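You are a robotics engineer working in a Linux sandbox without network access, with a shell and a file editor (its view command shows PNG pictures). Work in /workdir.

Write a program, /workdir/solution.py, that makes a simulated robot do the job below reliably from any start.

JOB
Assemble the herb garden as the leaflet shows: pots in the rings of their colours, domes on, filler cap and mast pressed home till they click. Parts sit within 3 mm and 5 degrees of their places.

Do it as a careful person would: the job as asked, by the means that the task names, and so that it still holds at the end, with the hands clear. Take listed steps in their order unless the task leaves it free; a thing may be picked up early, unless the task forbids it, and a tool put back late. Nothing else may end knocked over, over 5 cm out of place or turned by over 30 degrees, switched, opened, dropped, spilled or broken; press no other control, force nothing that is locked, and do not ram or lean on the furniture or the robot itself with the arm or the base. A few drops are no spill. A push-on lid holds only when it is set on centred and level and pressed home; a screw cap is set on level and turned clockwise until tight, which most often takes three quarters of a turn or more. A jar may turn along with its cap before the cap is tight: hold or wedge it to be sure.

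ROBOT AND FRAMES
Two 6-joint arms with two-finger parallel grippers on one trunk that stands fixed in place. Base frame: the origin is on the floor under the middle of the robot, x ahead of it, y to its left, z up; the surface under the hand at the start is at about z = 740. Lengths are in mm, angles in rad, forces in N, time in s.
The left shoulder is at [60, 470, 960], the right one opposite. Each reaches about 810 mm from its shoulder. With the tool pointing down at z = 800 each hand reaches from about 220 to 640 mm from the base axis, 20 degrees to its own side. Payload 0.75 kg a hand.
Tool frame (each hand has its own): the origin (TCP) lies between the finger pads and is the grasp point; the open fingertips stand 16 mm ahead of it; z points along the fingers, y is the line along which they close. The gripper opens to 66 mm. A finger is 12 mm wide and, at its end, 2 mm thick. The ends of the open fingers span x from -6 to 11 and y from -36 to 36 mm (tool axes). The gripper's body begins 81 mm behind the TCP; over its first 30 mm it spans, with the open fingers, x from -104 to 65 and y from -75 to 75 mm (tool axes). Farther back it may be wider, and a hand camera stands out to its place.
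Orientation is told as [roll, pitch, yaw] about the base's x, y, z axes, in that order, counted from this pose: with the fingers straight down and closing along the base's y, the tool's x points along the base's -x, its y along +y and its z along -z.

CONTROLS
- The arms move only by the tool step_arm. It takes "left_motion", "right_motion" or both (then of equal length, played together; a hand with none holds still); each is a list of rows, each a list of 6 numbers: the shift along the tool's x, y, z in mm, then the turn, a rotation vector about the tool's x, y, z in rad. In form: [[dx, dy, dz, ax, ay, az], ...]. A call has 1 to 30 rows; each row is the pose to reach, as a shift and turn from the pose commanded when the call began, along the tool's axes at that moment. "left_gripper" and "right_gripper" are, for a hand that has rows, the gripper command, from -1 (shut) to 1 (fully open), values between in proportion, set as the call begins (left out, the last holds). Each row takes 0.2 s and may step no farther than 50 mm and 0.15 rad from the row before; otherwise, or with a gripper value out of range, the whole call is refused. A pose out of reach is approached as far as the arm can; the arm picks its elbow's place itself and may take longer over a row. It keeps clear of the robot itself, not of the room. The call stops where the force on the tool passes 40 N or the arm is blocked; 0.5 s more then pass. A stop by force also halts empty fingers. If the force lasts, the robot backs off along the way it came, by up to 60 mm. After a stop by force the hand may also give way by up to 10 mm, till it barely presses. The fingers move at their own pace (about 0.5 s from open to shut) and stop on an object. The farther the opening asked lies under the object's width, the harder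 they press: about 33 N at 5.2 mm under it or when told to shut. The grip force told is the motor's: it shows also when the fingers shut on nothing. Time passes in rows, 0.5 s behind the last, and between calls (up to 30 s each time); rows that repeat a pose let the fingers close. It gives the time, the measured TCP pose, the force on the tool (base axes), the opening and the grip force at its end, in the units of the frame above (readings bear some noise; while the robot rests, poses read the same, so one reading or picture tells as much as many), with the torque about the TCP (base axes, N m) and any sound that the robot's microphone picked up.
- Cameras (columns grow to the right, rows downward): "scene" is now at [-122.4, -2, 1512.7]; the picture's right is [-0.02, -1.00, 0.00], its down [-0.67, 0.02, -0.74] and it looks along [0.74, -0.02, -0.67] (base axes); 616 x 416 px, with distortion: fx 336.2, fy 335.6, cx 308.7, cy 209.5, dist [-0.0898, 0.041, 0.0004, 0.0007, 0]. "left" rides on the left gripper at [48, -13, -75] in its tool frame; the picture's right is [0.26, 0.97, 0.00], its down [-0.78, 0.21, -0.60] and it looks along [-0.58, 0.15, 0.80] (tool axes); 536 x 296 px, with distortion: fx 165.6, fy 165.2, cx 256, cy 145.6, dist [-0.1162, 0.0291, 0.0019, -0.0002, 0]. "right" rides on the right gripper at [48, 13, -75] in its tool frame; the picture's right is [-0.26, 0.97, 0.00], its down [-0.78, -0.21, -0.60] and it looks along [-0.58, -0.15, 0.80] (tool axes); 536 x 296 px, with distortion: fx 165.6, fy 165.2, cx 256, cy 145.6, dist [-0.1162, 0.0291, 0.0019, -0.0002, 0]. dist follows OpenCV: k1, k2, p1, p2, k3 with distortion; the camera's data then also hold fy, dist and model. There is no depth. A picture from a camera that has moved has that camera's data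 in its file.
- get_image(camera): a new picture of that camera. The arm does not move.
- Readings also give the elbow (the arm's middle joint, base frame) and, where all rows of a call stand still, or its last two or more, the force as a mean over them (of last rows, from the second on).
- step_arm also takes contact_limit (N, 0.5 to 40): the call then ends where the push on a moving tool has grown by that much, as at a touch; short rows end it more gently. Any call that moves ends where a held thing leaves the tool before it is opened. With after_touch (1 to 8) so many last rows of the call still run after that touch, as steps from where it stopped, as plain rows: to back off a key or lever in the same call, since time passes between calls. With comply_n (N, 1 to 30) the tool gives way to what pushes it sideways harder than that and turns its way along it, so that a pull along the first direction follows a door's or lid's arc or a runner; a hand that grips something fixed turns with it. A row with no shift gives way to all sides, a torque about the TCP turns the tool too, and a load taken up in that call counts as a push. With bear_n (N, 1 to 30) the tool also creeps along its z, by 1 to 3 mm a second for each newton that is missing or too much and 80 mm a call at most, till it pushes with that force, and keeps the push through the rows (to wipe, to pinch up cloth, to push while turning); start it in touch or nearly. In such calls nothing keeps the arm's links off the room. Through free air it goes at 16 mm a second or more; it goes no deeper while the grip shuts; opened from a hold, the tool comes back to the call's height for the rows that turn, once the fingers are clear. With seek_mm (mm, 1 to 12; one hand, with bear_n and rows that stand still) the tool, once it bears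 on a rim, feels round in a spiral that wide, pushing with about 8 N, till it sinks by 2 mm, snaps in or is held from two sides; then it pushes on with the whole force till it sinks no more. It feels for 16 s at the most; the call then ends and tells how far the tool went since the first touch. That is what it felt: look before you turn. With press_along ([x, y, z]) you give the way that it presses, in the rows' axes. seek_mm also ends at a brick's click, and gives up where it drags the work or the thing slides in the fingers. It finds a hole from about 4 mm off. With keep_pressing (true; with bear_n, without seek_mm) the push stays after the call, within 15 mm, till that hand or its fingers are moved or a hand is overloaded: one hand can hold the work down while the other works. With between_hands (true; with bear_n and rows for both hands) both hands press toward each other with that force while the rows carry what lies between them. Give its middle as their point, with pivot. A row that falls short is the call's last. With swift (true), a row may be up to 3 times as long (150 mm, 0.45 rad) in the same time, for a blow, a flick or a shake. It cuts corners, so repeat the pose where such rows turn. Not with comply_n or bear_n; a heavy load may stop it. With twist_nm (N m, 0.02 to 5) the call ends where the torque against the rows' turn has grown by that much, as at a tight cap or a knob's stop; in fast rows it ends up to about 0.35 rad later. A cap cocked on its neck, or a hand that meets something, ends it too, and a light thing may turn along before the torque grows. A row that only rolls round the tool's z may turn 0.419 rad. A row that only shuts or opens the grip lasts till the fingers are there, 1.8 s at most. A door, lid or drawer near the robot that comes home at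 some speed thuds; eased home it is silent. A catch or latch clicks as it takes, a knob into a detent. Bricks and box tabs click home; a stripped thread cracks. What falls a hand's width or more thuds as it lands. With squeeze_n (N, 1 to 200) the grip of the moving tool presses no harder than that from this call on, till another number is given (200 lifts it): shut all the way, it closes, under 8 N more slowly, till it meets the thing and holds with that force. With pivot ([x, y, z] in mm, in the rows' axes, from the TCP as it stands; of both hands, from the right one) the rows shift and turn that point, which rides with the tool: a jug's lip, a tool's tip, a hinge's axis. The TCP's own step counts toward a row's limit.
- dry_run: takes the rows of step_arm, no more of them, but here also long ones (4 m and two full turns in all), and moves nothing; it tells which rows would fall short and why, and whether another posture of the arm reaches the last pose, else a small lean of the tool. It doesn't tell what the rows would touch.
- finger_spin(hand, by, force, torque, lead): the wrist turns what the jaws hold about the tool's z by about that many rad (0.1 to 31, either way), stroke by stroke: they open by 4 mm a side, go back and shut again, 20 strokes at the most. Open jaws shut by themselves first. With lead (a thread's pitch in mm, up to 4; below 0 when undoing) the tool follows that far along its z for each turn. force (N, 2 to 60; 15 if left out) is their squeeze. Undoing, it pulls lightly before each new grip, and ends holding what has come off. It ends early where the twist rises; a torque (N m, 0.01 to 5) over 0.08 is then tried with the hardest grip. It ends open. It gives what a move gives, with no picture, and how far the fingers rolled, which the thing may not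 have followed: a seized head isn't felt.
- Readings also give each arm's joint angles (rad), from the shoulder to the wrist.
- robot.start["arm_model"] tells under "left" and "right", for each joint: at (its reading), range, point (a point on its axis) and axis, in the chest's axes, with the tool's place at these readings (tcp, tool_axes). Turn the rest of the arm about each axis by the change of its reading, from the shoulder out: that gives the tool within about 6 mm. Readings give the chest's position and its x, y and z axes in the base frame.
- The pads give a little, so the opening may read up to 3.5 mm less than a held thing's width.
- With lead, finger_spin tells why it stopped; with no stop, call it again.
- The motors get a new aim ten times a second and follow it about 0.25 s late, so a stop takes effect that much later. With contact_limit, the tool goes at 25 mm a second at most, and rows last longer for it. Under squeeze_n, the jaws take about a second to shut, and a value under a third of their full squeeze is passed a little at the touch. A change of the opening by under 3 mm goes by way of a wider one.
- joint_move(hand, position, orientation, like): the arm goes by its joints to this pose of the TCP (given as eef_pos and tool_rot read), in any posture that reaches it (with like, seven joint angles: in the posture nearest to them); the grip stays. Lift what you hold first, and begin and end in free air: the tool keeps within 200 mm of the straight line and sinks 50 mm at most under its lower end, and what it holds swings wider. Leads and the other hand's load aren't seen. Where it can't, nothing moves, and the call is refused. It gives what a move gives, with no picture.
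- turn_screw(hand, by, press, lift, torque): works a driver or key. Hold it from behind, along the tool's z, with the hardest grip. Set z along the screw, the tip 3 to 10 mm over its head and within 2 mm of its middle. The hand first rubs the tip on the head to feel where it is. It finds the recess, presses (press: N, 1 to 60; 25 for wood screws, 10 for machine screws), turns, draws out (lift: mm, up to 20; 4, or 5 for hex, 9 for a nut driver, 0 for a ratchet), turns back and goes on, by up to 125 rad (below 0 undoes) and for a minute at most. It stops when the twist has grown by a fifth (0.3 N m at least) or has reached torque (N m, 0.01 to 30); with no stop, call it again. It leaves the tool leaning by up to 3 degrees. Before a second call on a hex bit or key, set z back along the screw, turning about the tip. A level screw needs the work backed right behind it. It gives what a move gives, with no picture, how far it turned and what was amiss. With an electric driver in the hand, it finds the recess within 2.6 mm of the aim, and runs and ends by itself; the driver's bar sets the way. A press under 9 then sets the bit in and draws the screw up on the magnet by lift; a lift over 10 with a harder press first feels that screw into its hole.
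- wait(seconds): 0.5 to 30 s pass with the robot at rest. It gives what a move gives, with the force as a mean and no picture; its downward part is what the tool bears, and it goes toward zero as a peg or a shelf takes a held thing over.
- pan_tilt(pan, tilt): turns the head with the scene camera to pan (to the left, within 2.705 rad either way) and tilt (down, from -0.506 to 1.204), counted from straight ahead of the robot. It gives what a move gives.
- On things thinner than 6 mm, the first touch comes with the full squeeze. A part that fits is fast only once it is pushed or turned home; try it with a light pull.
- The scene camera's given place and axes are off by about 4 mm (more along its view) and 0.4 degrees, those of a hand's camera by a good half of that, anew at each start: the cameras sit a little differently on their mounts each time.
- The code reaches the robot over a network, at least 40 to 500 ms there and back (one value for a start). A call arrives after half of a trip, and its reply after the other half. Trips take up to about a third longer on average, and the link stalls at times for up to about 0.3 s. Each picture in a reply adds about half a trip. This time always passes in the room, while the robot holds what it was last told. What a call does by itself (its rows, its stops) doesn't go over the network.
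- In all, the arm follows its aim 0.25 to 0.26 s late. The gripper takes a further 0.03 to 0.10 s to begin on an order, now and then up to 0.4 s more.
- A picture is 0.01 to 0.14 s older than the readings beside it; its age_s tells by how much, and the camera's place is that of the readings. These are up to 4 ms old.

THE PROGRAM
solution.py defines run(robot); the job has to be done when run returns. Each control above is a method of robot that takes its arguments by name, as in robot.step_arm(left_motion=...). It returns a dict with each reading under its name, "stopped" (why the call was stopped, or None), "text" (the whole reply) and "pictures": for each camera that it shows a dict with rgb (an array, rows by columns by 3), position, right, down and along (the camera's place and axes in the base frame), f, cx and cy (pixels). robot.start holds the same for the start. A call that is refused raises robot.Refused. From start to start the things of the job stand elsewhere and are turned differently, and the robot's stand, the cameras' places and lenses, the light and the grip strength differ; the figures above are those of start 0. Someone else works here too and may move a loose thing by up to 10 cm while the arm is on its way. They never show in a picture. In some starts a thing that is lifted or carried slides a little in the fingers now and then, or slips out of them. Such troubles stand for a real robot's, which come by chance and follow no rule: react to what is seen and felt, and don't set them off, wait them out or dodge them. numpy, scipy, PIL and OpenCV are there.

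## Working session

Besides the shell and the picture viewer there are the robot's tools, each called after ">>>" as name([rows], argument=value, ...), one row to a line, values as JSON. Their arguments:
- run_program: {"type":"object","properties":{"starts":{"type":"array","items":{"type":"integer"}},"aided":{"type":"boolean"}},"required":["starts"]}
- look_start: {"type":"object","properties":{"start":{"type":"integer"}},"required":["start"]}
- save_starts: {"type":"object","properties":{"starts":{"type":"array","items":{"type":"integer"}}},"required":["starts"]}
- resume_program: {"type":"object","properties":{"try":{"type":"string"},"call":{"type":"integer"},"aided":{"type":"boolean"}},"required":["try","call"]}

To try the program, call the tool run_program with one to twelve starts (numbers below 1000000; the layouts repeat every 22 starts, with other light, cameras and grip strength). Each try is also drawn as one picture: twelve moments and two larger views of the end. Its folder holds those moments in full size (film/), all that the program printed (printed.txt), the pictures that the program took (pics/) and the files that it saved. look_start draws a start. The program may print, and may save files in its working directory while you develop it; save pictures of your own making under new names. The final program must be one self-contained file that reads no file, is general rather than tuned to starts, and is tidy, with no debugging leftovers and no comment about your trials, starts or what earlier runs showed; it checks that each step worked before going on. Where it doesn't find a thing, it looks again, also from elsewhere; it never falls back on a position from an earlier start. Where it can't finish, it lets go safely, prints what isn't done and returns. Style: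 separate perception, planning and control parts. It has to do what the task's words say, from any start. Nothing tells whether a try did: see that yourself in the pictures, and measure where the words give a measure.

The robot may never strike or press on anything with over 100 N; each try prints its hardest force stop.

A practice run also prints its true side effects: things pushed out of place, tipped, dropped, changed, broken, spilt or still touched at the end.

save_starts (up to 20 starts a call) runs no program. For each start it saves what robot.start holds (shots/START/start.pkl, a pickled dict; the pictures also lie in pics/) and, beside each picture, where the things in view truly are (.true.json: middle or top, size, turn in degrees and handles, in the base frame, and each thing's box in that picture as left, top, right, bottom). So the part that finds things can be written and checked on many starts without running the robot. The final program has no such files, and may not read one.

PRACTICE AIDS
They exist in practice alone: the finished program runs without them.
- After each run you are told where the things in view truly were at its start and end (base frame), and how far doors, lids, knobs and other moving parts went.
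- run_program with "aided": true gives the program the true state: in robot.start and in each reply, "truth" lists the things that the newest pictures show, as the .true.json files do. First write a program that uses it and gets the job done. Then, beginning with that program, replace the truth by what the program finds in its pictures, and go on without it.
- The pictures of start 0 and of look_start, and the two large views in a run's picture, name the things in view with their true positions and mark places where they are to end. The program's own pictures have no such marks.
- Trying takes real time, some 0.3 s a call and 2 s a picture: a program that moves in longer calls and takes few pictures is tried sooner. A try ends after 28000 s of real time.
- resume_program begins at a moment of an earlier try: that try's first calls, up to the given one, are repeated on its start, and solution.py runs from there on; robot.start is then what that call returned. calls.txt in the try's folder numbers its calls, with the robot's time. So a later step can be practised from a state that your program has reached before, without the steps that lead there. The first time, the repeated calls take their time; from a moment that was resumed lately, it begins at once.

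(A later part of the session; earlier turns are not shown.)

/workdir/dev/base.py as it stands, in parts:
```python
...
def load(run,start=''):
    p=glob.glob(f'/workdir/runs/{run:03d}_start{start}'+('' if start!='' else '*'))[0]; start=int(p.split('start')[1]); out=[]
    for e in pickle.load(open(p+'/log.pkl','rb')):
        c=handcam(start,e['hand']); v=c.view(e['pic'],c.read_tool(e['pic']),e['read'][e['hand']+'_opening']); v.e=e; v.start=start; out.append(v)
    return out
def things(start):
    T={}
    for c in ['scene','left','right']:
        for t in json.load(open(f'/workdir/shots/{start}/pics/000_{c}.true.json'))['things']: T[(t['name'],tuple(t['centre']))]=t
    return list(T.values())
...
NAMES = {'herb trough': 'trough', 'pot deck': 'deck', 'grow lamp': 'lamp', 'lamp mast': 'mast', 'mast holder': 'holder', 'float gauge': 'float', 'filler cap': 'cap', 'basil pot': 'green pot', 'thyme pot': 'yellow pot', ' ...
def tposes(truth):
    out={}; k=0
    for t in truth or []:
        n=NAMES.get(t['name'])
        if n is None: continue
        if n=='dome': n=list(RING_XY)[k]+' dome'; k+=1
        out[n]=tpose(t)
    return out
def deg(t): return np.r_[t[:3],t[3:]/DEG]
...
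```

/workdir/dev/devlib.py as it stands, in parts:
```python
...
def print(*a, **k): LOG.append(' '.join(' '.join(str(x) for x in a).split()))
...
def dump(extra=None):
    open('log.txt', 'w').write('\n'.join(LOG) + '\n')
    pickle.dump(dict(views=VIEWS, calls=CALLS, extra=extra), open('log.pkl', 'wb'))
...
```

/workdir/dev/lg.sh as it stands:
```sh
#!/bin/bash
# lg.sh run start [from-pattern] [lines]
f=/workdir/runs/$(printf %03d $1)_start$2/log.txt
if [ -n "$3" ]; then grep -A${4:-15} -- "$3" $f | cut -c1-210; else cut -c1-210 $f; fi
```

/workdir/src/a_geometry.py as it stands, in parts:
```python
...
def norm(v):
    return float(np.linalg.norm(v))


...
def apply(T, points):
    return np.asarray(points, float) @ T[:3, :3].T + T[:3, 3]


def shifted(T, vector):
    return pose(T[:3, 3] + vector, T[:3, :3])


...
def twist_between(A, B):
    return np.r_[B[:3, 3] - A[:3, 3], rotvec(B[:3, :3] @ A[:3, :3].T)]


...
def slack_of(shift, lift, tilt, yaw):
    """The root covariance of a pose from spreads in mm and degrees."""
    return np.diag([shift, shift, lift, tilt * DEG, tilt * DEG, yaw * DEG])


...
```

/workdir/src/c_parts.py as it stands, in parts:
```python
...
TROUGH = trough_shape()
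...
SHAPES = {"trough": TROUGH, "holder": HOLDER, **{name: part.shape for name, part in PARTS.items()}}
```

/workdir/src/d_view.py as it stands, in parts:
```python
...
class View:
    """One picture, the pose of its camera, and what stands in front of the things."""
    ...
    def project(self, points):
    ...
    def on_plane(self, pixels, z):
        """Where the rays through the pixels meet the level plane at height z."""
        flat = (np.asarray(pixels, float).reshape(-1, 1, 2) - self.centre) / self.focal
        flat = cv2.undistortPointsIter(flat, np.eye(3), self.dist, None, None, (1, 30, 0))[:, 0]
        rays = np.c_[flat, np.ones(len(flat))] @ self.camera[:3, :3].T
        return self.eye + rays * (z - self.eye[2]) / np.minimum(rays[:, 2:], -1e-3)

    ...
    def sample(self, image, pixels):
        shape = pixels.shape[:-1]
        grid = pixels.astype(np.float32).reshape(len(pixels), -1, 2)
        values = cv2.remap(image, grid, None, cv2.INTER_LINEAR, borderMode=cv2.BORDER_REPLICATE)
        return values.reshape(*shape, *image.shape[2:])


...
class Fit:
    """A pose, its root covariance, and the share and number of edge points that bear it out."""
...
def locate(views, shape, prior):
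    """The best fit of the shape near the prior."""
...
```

View /workdir/m.png

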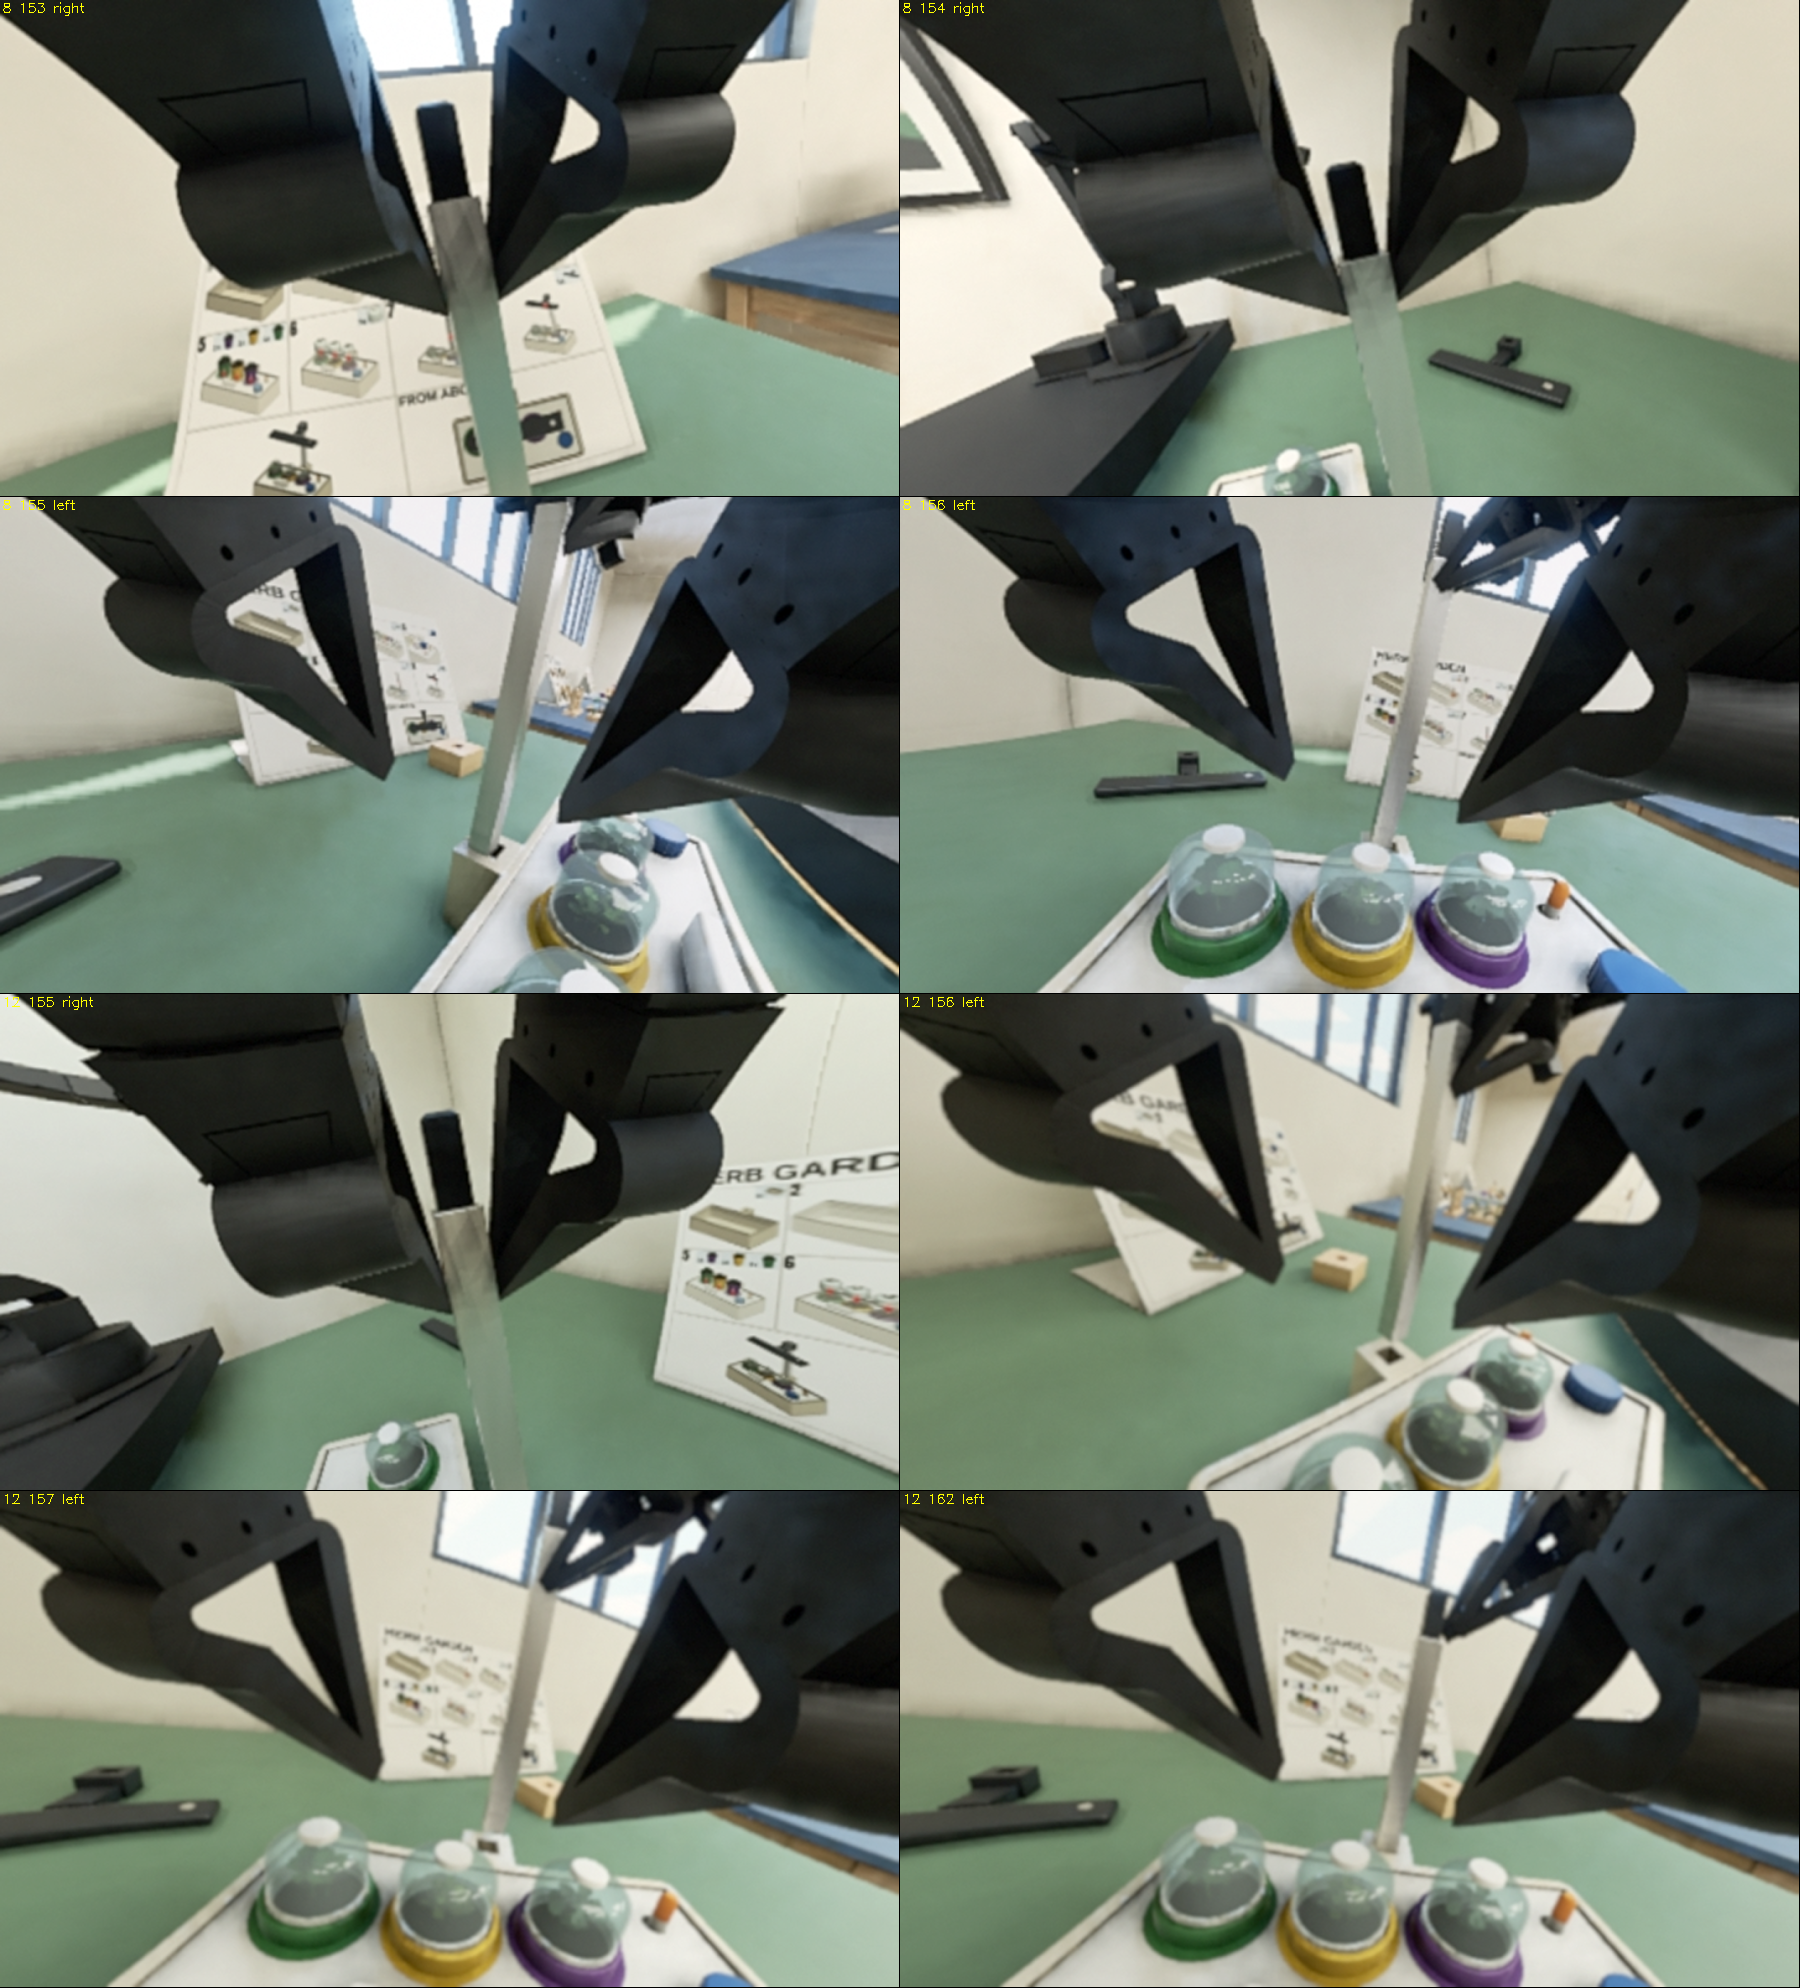

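```bash
cd /workdir/dev; cat > w1.py <<'EOF'
from base import *
for s in (1,2,3,4,6,8,9,11,12,15,17,21):
    L=pickle.load(open(f'/workdir/runs/019_start{s}/log.pkl','rb'))
    for i,e in enumerate(L['views']):
        f=e.get('fits',[])
        if len(f)>=3 and f[-1][0]==f[-2][0]==f[-3][0] and not(s==8 and i>155):
            a,b=f[-3],f[-1]; d=deg(twist_between(a[1],b[1]))
            print(s,i,e['hand'],e['tag'],'%.2f/%d -> %.2f/%d'%(a[2],a[3],b[2],b[3]),d, 'tight-prior',deg(twist_between(a[4],a[1])).round(1))
EOF
python w1.py; ./lg.sh 19 12 "== yellow dome:" 20
```

```text
2 158 right mast 0.75/95 -> 0.94/137 [ 0.38 -0.77  0.06  0.07  0.05 -4.75] tight-prior [ 0.1  0.2 -0.5  0.2 -1.2  0.1]
6 236 right lamp 0.47/92 -> 0.60/122 [ 1.58 -0.76  1.79  0.85 -2.56 -1.64] tight-prior [ 3.6 -6.8  9.9 -1.  -0.5  0.4]
6 237 right lamp 0.21/35 -> 0.33/61 [  3.52  -3.43  -4.24  -3.15 -12.75   0.01] tight-prior [ 1.4 -0.5  0.7 -0.1  0.1  0.3]
6 241 right lamp 0.11/16 -> 0.36/56 [ 14.   -10.98  12.    -6.27 -16.6    1.11] tight-prior [-0.3 -2.8  1.1  0.1  0.  -0.3]
9 57 right cap 0.77/51 -> 0.88/57 [-0.13 -0.23  0.2  -1.32  0.78 -0.01] tight-prior [-0.1 -0.1  0.2 -1.6  1.2 -0. ]
12 123 right yellow dome 0.76/64 -> 0.86/66 [ 0.65  0.45  3.99  5.96 -6.61  0.  ] tight-prior [-0.5  0.   0.1  0.3 -0.5  0. ]
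12 130 right yellow dome 0.73/67 -> 0.86/82 [-0.9  -0.07 -0.35 -0.76  2.78 -0.03] tight-prior [-0.  -0.3 -0.9 -3.7  5.3 -0. ]
12 162 left mast 0.67/112 -> 0.79/137 [ 1.65 -3.12 -0.45 -2.26 -2.88 -6.39] tight-prior [-0.1 -0.7 -1.1  0.3  0.5 -0.8]
12 169 right mast 0.68/81 -> 0.82/110 [ 0.63  2.2  -0.02  0.54 -0.16 -1.44] tight-prior [ 0.7  3.9 -1.1  0.   0.4 -0.1]
12 204 left mast 0.21/25 -> 0.37/69 [-3.05 -8.09 -0.22 -4.7   1.43 -0.77] tight-prior [-2.5 -0.7  1.8  1.  -0.   0.7]
12 205 left mast 0.14/14 -> 0.36/45 [-18.16 -40.4   -5.33 -12.68   5.69  -0.06] tight-prior [ 1.9  1.  -0.5 -0.7 -0.1 -0.5]
15 156 right mast 0.70/88 -> 0.83/113 [ 3.48 -0.41 -0.57 -0.04 -1.27 -2.51] tight-prior [ 0.7  0.6  0.   0.3  0.  -0.1]
17 31 right float 0.60/54 -> 0.71/62 [-1.36 -2.22  2.27 -2.76  1.27 -0.2 ] tight-prior [-2.2 -2.4 -0.6 -1.9  0.4  0. ]
21 52 right cap 0.74/52 -> 0.90/64 [-0.2  -0.34  0.34 -1.48  1.27 -0.03] tight-prior [ 0.   0.  -0.2 -1.7  0.8 -0. ]
== yellow dome: call 250, t=452
v117 close_in yellow dome [ 0.73 -0.44 -0.64 -0.22 -0.06 -0.01] lean 25 green dome 0.84/73 | green dome 0.91/81 | green dome 0.90/82 | green dome 0.92/86
v118 holds yellow dome opening 45.4 tilt 0.1 green dome 0.64/57 | green dome 0.64/57
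v119 off [ 0.48 -1.13 27.21] rot [-0.33 0.51 0.25] F [0.5, 0.7, 2.0] trough 0.94/134 | deck 1.00/63 | green dome 0.73/70 | green dome 0.74/72 TRUE [-0.28 -0.14 26.8 ] tilt 0
v120 off [ 0.71 -0.46 17.5 ] rot [-0.29 -0.2 0.05] F [1.2, 0.0, 1.6] trough 0.94/127 | deck 1.00/61 | green dome 0.73/70 | green dome 0.74/71 TRUE [-0.28 -0.14 16.8 ] tilt 1
v121 off [ 0.79 -0.48 12.69] rot [-0.04 0.28 -0.04] F [0.4, 1.2, 1.2] trough 0.93/125 | deck 1.00/59 | green dome 0.73/70 | green dome 0.73/70 TRUE [-0.28 -0.14 12.8 ] tilt 0
v122 off [ 0.43 -0.77 0.58] rot [0.54 0.04 0.27] F [3.1, 5.4, -0.2] trough 0.92/123 | deck 1.00/40 | green dome 0.73/58 | green dome 0.73/58 TRUE [-0.28 -0.14 0.8 ] tilt 0
SETBACK the yellow dome sits askew trough 0.95/182 | deck 1.00/42 | green dome 0.76/64 | green dome 0.86/66 | green dome 0.86/66
== yellow dome1: call 278, t=517
v129 close_in yellow dome [-0.46 -1.6 0.37 -0.22 -0. 0.02] lean 24 green dome 0.75/57 | green dome 0.70/40 | green dome 0.58/30 | green dome 0.60/32 | green dome 0.53/30
v130 holds yellow dome opening 46.4 tilt 1.1 green dome 0.73/67 | green dome 0.85/82 | green dome 0.86/82
v131 off [-0.53 0.92 28.93] rot [-0.02 0.06 0.08] F [0.5, 1.0, 2.0] trough 0.94/132 | deck 1.00/64 | green dome 0.88/83 TRUE [-0.67 0.78 28.8 ] tilt 0
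v132 off [-1.06 0.57 19.32] rot [ 0.29 0.04 -0.05] F [0.8, 1.0, 2.4] trough 0.93/130 | deck 1.00/59 | green dome 0.84/78 TRUE [-0.67 0.78 18.8 ] tilt 1
v133 off [-0.33 -0.31 13.77] rot [ 0.33 -0.03 0.22] F [0.6, 0.5, 2.2] trough 0.94/125 | deck 0.97/56 | green dome 0.89/83 TRUE [-0.28 -0.14 12.8 ] tilt 1
v134 off [ 2. -0.37 0.75] rot [ 0.08 -0.52 0.03] F [4.2, 5.3, -0.8] trough 0.94/127 | deck 0.98/63 | green dome 0.91/70 TRUE [0.64 0.25 0.8 ] tilt 1
v135 off [ 1.1 -0.16 1.1 ] rot [0.38 0.08 0.23] F [-1.9, -5.0, 0.4] trough 0.93/127 | deck 0.98/57 | green dome 0.94/73 TRUE [0.64 0.25 0.8 ] tilt 1
v136 off [-0.6 -0.14 1.13] rot [ 0.37 -0.03 0.22] F [-3.3, -5.3, 1.7] trough 0.92/124 | deck 1.00/58 | green dome 0.94/73 TRUE [-1.59 0.39 0.8 ] tilt 1
v137 seated [-1.39 -0.13 0.24 0.32 0.68 0. ] trough 0.95/183 | deck 1.00/94 | green dome 0.85/71

TRUE [-1.59 0.39 -0.2 ] tilt 0
== purple dome: call 311, t=566
```

```bash
cd /workdir/dev; cat > s2.py <<'EOF'
from base import *
import os
S=[]
for r in sorted(glob.glob('/workdir/runs/01[3-9]_start*')):
    if not os.path.exists(r+'/log.pkl'): continue
    L=pickle.load(open(r+'/log.pkl','rb')); seen=0
    for e in L['views']:
        if e['hand']=='scene' and e['truth']: S.append(dict(run=r.split('/')[-1],pic=e['pic'],truth=e['truth'],tag=e['tag'],first=not seen)); seen=1
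pickle.dump(S,open('/workdir/dev/scenes.pkl','wb')); print(len(S),[s['run'] for s in S if s['first'] and s['tag']==''])
P={'trough':[(0,-66,72),(50,-70,30),(-50,-70,30),(0,0,3),(0,66,72)],'deck':[(-100,-40,6),(60,-40,6),(70,50,6)],'lamp':[(-50,-35,16),(40,-35,16),(0,10,18)],
 'cap':[(0,0,17),(0,0,5)],'float':[(0,0,6),(0,0,12),(0,0,45),(0,0,76)],'green pot':[(0,0,5),(0,0,18),(0,0,58)],'yellow pot':[(0,0,5),(0,0,18)],'purple pot':[(0,0,5),(0,0,18)],'green dome':[(0,0,43),(0,0,15)],'mast':[(0,0,215),(0,0,120),(0,-35,12),(22,-15,32)]}
out={}
for s in S:
    if not (s['first'] and s['tag']==''): continue
    v=View(s['pic']); W=tposes(s['truth']); log=np.log(v.rgb+12)
    g=np.array([(x,y,740.) for x in range(300,750,20) for y in range(-450,450,20)]); tab=np.median(v.sample(log,v.project(g)[None])[0],0)
    f=locate([v],TROUGH,Fit(W['trough'],slack_of(8,0.1,0.1,1))); d=f.T[:3,3]-W['trough'][:3,3]
    print(s['run'],np.exp(tab)-12,'trough',d,f.support,f.count)
    for n,pts in P.items():
        T=shifted(W[n],d)
        if n not in('trough','mast','green dome'): T=locate([v],SHAPES[n],Fit(T,slack_of(4,0.1,0.1,1))).T
        c=v.sample(log,v.project(apply(T,pts))[None])[0]-tab
        out.setdefault(n,[]).append(np.c_[c[:,0]-c[:,1],c[:,2]-c[:,1],c.mean(1)])
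for n in P:
    a=np.array(out[n])
    for k,p in enumerate(P[n]): print(n,p,np.median(a[:,k],0),a[:,k].min(0),a[:,k].max(0))
EOF
python s2.py
```

```text
491 ['013_start10', '013_start13', '013_start5', '014_start1', '014_start14', '014_start15', '014_start2', '014_start21', '014_start7', '019_start1', '019_start11', '019_start12', '019_start15', '019_start17', '019_start2', '019_start21', '019_start3', '019_start4', '019_start6', '019_start8', '019_start9']
013_start10 [129.03 161.97 135.75] trough [8.93 3.25 0.  ] 0.8546041580333225 438
013_start13 [111.66 146.16 117.44] trough [ 0.36 -6.99  0.01] 0.8507572512114314 448
013_start5 [134.77 159.9  129.27] trough [ 8.42 -2.35  0.  ] 0.8464443395354095 450
014_start1 [107.31 136.13 113.09] trough [-9.56  6.14 -0.01] 0.8492049473968548 436
014_start14 [131.   153.15 115.53] trough [ 0.27 -2.53  0.  ] 0.8043627961874118 409
014_start15 [109.54 133.35 109.63] trough [ 7.42 -0.97  0.  ] 0.7853984832867751 396
014_start2 [137.37 183.69 160.68] trough [-1.51  2.05  0.  ] 0.7345257891627698 371
014_start21 [108.06 142.55 121.99] trough [3.85 5.21 0.  ] 0.8359419834375907 446
014_start7 [106.15 139.08 117.13] trough [-3.18  5.67  0.  ] 0.8690865343561887 465
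019_start1 [107.41 136.26 112.46] trough [-9.53  6.2  -0.01] 0.8437517854789626 429
019_start11 [143.   175.25 143.07] trough [-6.73 -3.64 -0.01] 0.7954579769989518 421
019_start12 [103.87 133.9  104.62] trough [ 7.89 -4.61  0.01] 0.8554102736821843 449
019_start15 [110.06 133.59 109.59] trough [ 7.42 -0.97  0.  ] 0.78453567457649 397
019_start17 [122.09 157.25 133.91] trough [ 2.34 -3.15  0.01] 0.792532383922673 405
019_start2 [136.97 183.66 160.07] trough [-1.46  1.91  0.  ] 0.7478994682797059 379
019_start21 [107.76 143.02 122.  ] trough [3.89 5.27 0.  ] 0.8359144055594872 441
019_start3 [ 97.64 134.4  117.5 ] trough [-7.41  4.23 -0.01] 0.8145574321789594 426
019_start4 [117.86 146.79 124.06] trough [-6.16  2.18 -0.01] 0.6672800740276162 341
019_start6 [ 94.73 121.84  98.24] trough [-8.66 -0.57 -0.01] 0.7918782145186758 397
019_start8 [110.7  143.95 121.35] trough [ 4.98 -5.59  0.  ] 0.8156916475064367 429
019_start9 [116.12 142.43 111.5 ] trough [ 3.68  4.56 -0.  ] 0.8698273963337058 444
trough (0, -66, 72) [0.24 0.1  0.49] [0.19 0.06 0.4 ] [0.27 0.15 0.6 ]
trough (50, -70, 30) [0.23 0.01 0.25] [ 0.18 -0.01  0.18] [0.26 0.06 0.34]
trough (-50, -70, 30) [0.23 0.01 0.21] [ 0.18 -0.03  0.14] [0.25 0.07 0.34]
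trough (0, 0, 3) [0.25 0.09 0.44] [0.19 0.05 0.39] [0.27 0.14 0.56]
trough (0, 66, 72) [0.25 0.1  0.5 ] [0.19 0.07 0.39] [0.27 0.14 0.56]
deck (-100, -40, 6) [0.23 0.14 0.55] [0.17 0.12 0.44] [0.27 0.19 0.66]
deck (60, -40, 6) [0.23 0.15 0.56] [0.17 0.13 0.44] [0.28 0.19 0.66]
deck (70, 50, 6) [0.23 0.14 0.55] [0.17 0.12 0.44] [0.27 0.19 0.64]
lamp (-50, -35, 16) [ 0.17  0.16 -0.85] [ 0.15  0.12 -0.95] [ 0.19  0.19 -0.21]
lamp (40, -35, 16) [ 0.17  0.15 -0.87] [ 0.14  0.1  -0.97] [ 0.22  0.18 -0.66]
lamp (0, 10, 18) [ 0.15  0.15 -1.09] [ 0.12  0.13 -1.19] [ 0.19  0.2  -0.43]
cap (0, 0, 17) [-0.35  0.63 -0.16] [-0.39  0.51 -0.29] [-0.25  0.68 -0.07]
cap (0, 0, 5) [-0.27  0.59 -0.11] [-0.37  0.15 -0.26] [-0.02  0.65 -0.02]
float (0, 0, 6) [ 0.54 -0.38  0.13] [ 0.39 -0.48  0.01] [ 0.64 -0.33  0.23]
float (0, 0, 12) [ 0.51 -0.3   0.14] [ 0.4  -0.44  0.04] [ 0.61 -0.22  0.24]
float (0, 0, 45) [0.21 0.1  0.44] [0.15 0.07 0.37] [0.26 0.15 0.56]
float (0, 0, 76) [ 0.48 -0.35  0.07] [ 0.38 -0.49 -0.08] [ 0.59 -0.22  0.21]
green pot (0, 0, 5) [-0.47 -0.44 -0.98] [-0.51 -0.5  -1.14] [-0.44 -0.41 -0.77]
green pot (0, 0, 18) [-0.43 -0.42 -0.68] [-0.49 -0.53 -0.91] [-0.25 -0.25 -0.18]
green pot (0, 0, 58) [-0.22 -0.45 -0.55] [-0.44 -1.05 -1.5 ] [-0.2  -0.36 -0.3 ]
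yellow pot (0, 0, 5) [ 0.41 -0.95 -0.37] [ 0.34 -1.   -0.5 ] [ 0.46 -0.89 -0.3 ]
yellow pot (0, 0, 18) [ 0.39 -0.99 -0.17] [ 0.3  -1.2  -0.35] [ 0.43 -0.88 -0.05]
purple pot (0, 0, 5) [ 0.53  0.7  -0.83] [ 0.46  0.66 -1.  ] [ 0.56  0.76 -0.59]
purple pot (0, 0, 18) [ 0.55  0.73 -0.51] [ 0.48  0.59 -0.73] [ 0.67  0.84 -0.18]
green dome (0, 0, 43) [0.21 0.15 0.61] [0.15 0.13 0.44] [0.26 0.21 0.69]
green dome (0, 0, 15) [0.06 0.11 0.09] [ 0.02  0.07 -0.15] [0.12 0.14 0.47]
mast (0, 0, 215) [ 0.15  0.1  -1.07] [ 0.02  0.03 -1.22] [ 0.23  0.17 -0.76]
mast (0, 0, 120) [ 0.14 -0.04 -0.21] [ 0.05 -0.11 -0.32] [ 0.22  0.08 -0.05]
mast (0, -35, 12) [ 0.37 -0.2   0.17] [ 0.22 -0.72 -0.57] [ 0.46 -0.15  0.28]
mast (22, -15, 32) [ 0.31 -0.    0.45] [ 0.2  -0.04  0.36] [0.34 0.13 0.6 ]
```

```bash
cd /workdir/dev; python - <<'EOF'
from base import *
S=pickle.load(open('scenes.pkl','rb'))
s=[s for s in S if s['run']=='019_start6'][0]; v=View(s['pic'])
cv2.imwrite('/workdir/m.png',cv2.resize(v.rgb.astype(np.uint8)[60:220,220:420,::-1].copy(),None,fx=6,fy=6,interpolation=cv2.INTER_CUBIC))
print(v.eye, v.focal)
print([t for t in things(0) if t['name'] not in NAMES])
EOF
grep -il leaflet /workdir/runs/*/*.txt | head
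```

```text
[-125.5   -0.1 1507. ] [245.7 245.2]
[]
/workdir/runs/004_start0/printed.txt
```

View /workdir/m.png

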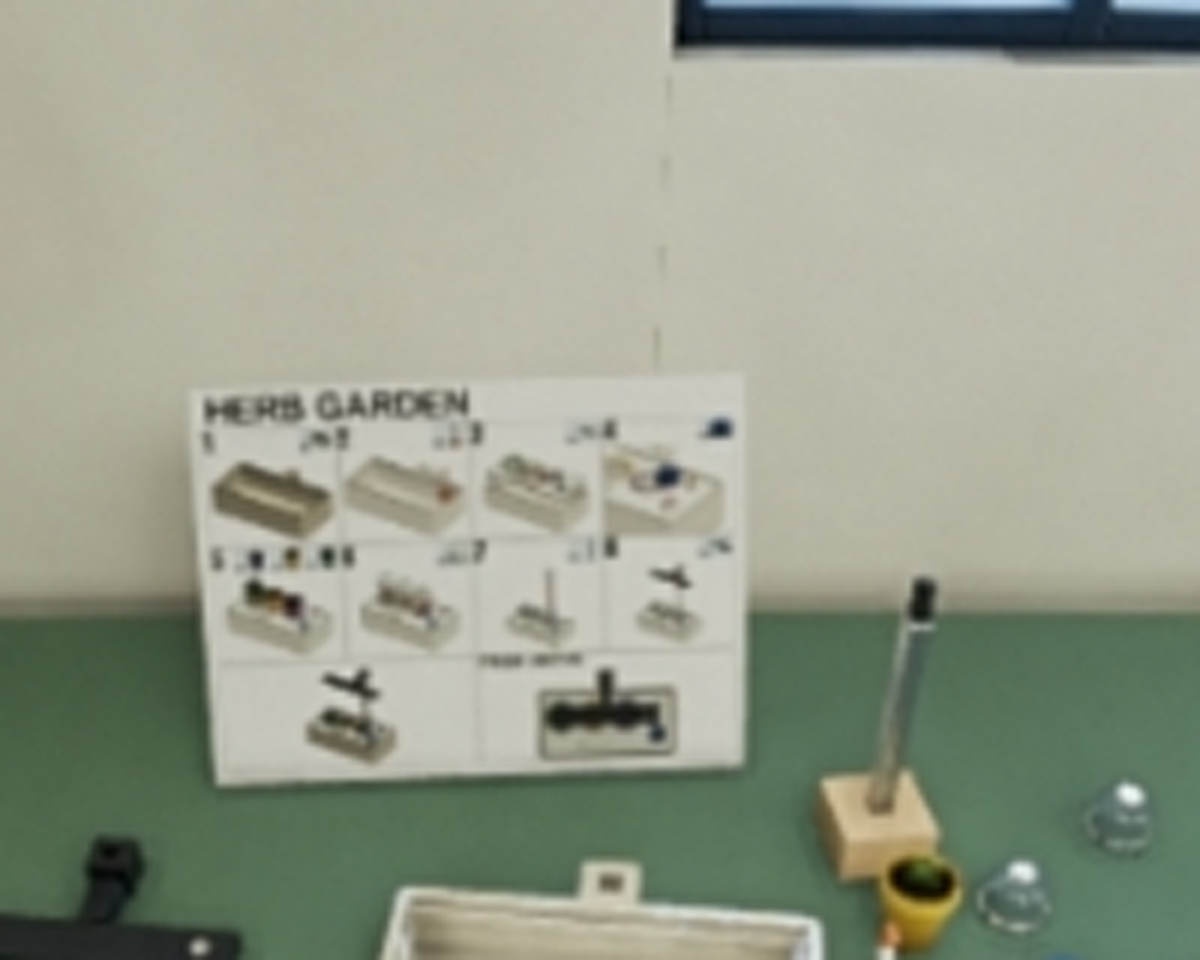

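```bash
cd /workdir/dev; python - <<'EOF'
from base import *
S=pickle.load(open('scenes.pkl','rb'))
s=[s for s in S if s['run']=='019_start6'][0]; v=View(s['pic'])
px=lambda p:(np.array(p)+0.5)/6-0.5+(220,60)
b=v.on_plane(px([(217,785),(745,766)]),740); print(b,norm(b[0]-b[1]))
for z in (990,1005,1020):
    t=v.on_plane(px([(192,391),(743,373)]),z); print(t,norm(t[0]-t[1]))
print(v.on_plane(px([(1000,612)]),740))
EOF
grep -i leaflet /workdir/runs/004_start0/printed.txt | cut -c1-400 | head -3
```

```text
[[ 746.49  250.06  740.  ]
 [ 768.74 -168.5   740.  ]] 419.1538188390967
[[ 913.08  257.71  990.  ]
 [ 939.8  -160.08  990.  ]] 418.63924876188787
[[ 882.95  250.23 1005.  ]
 [ 908.89 -155.44 1005.  ]] 406.49304231811936
[[ 852.82  242.75 1020.  ]
 [ 877.99 -150.79 1020.  ]] 394.3468358743508
[[ 984.88 -423.57  740.  ]]
{'stopped': None, 'text': 'right hand would fall short: row 2 (row 2: the arm is stretched; short by 495.0 mm and 0.0 rad; no clear posture reaches the last pose from here)', 'right hand would fall short': 'row 2 (row 2: the arm is stretched; short by 495.0 mm and 0.0 rad; no clear posture reaches the last pose from here)', 'truth': [{'name': 'herb trough', 'centre': [563.0, -26.0, 776.0], 'size':
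```

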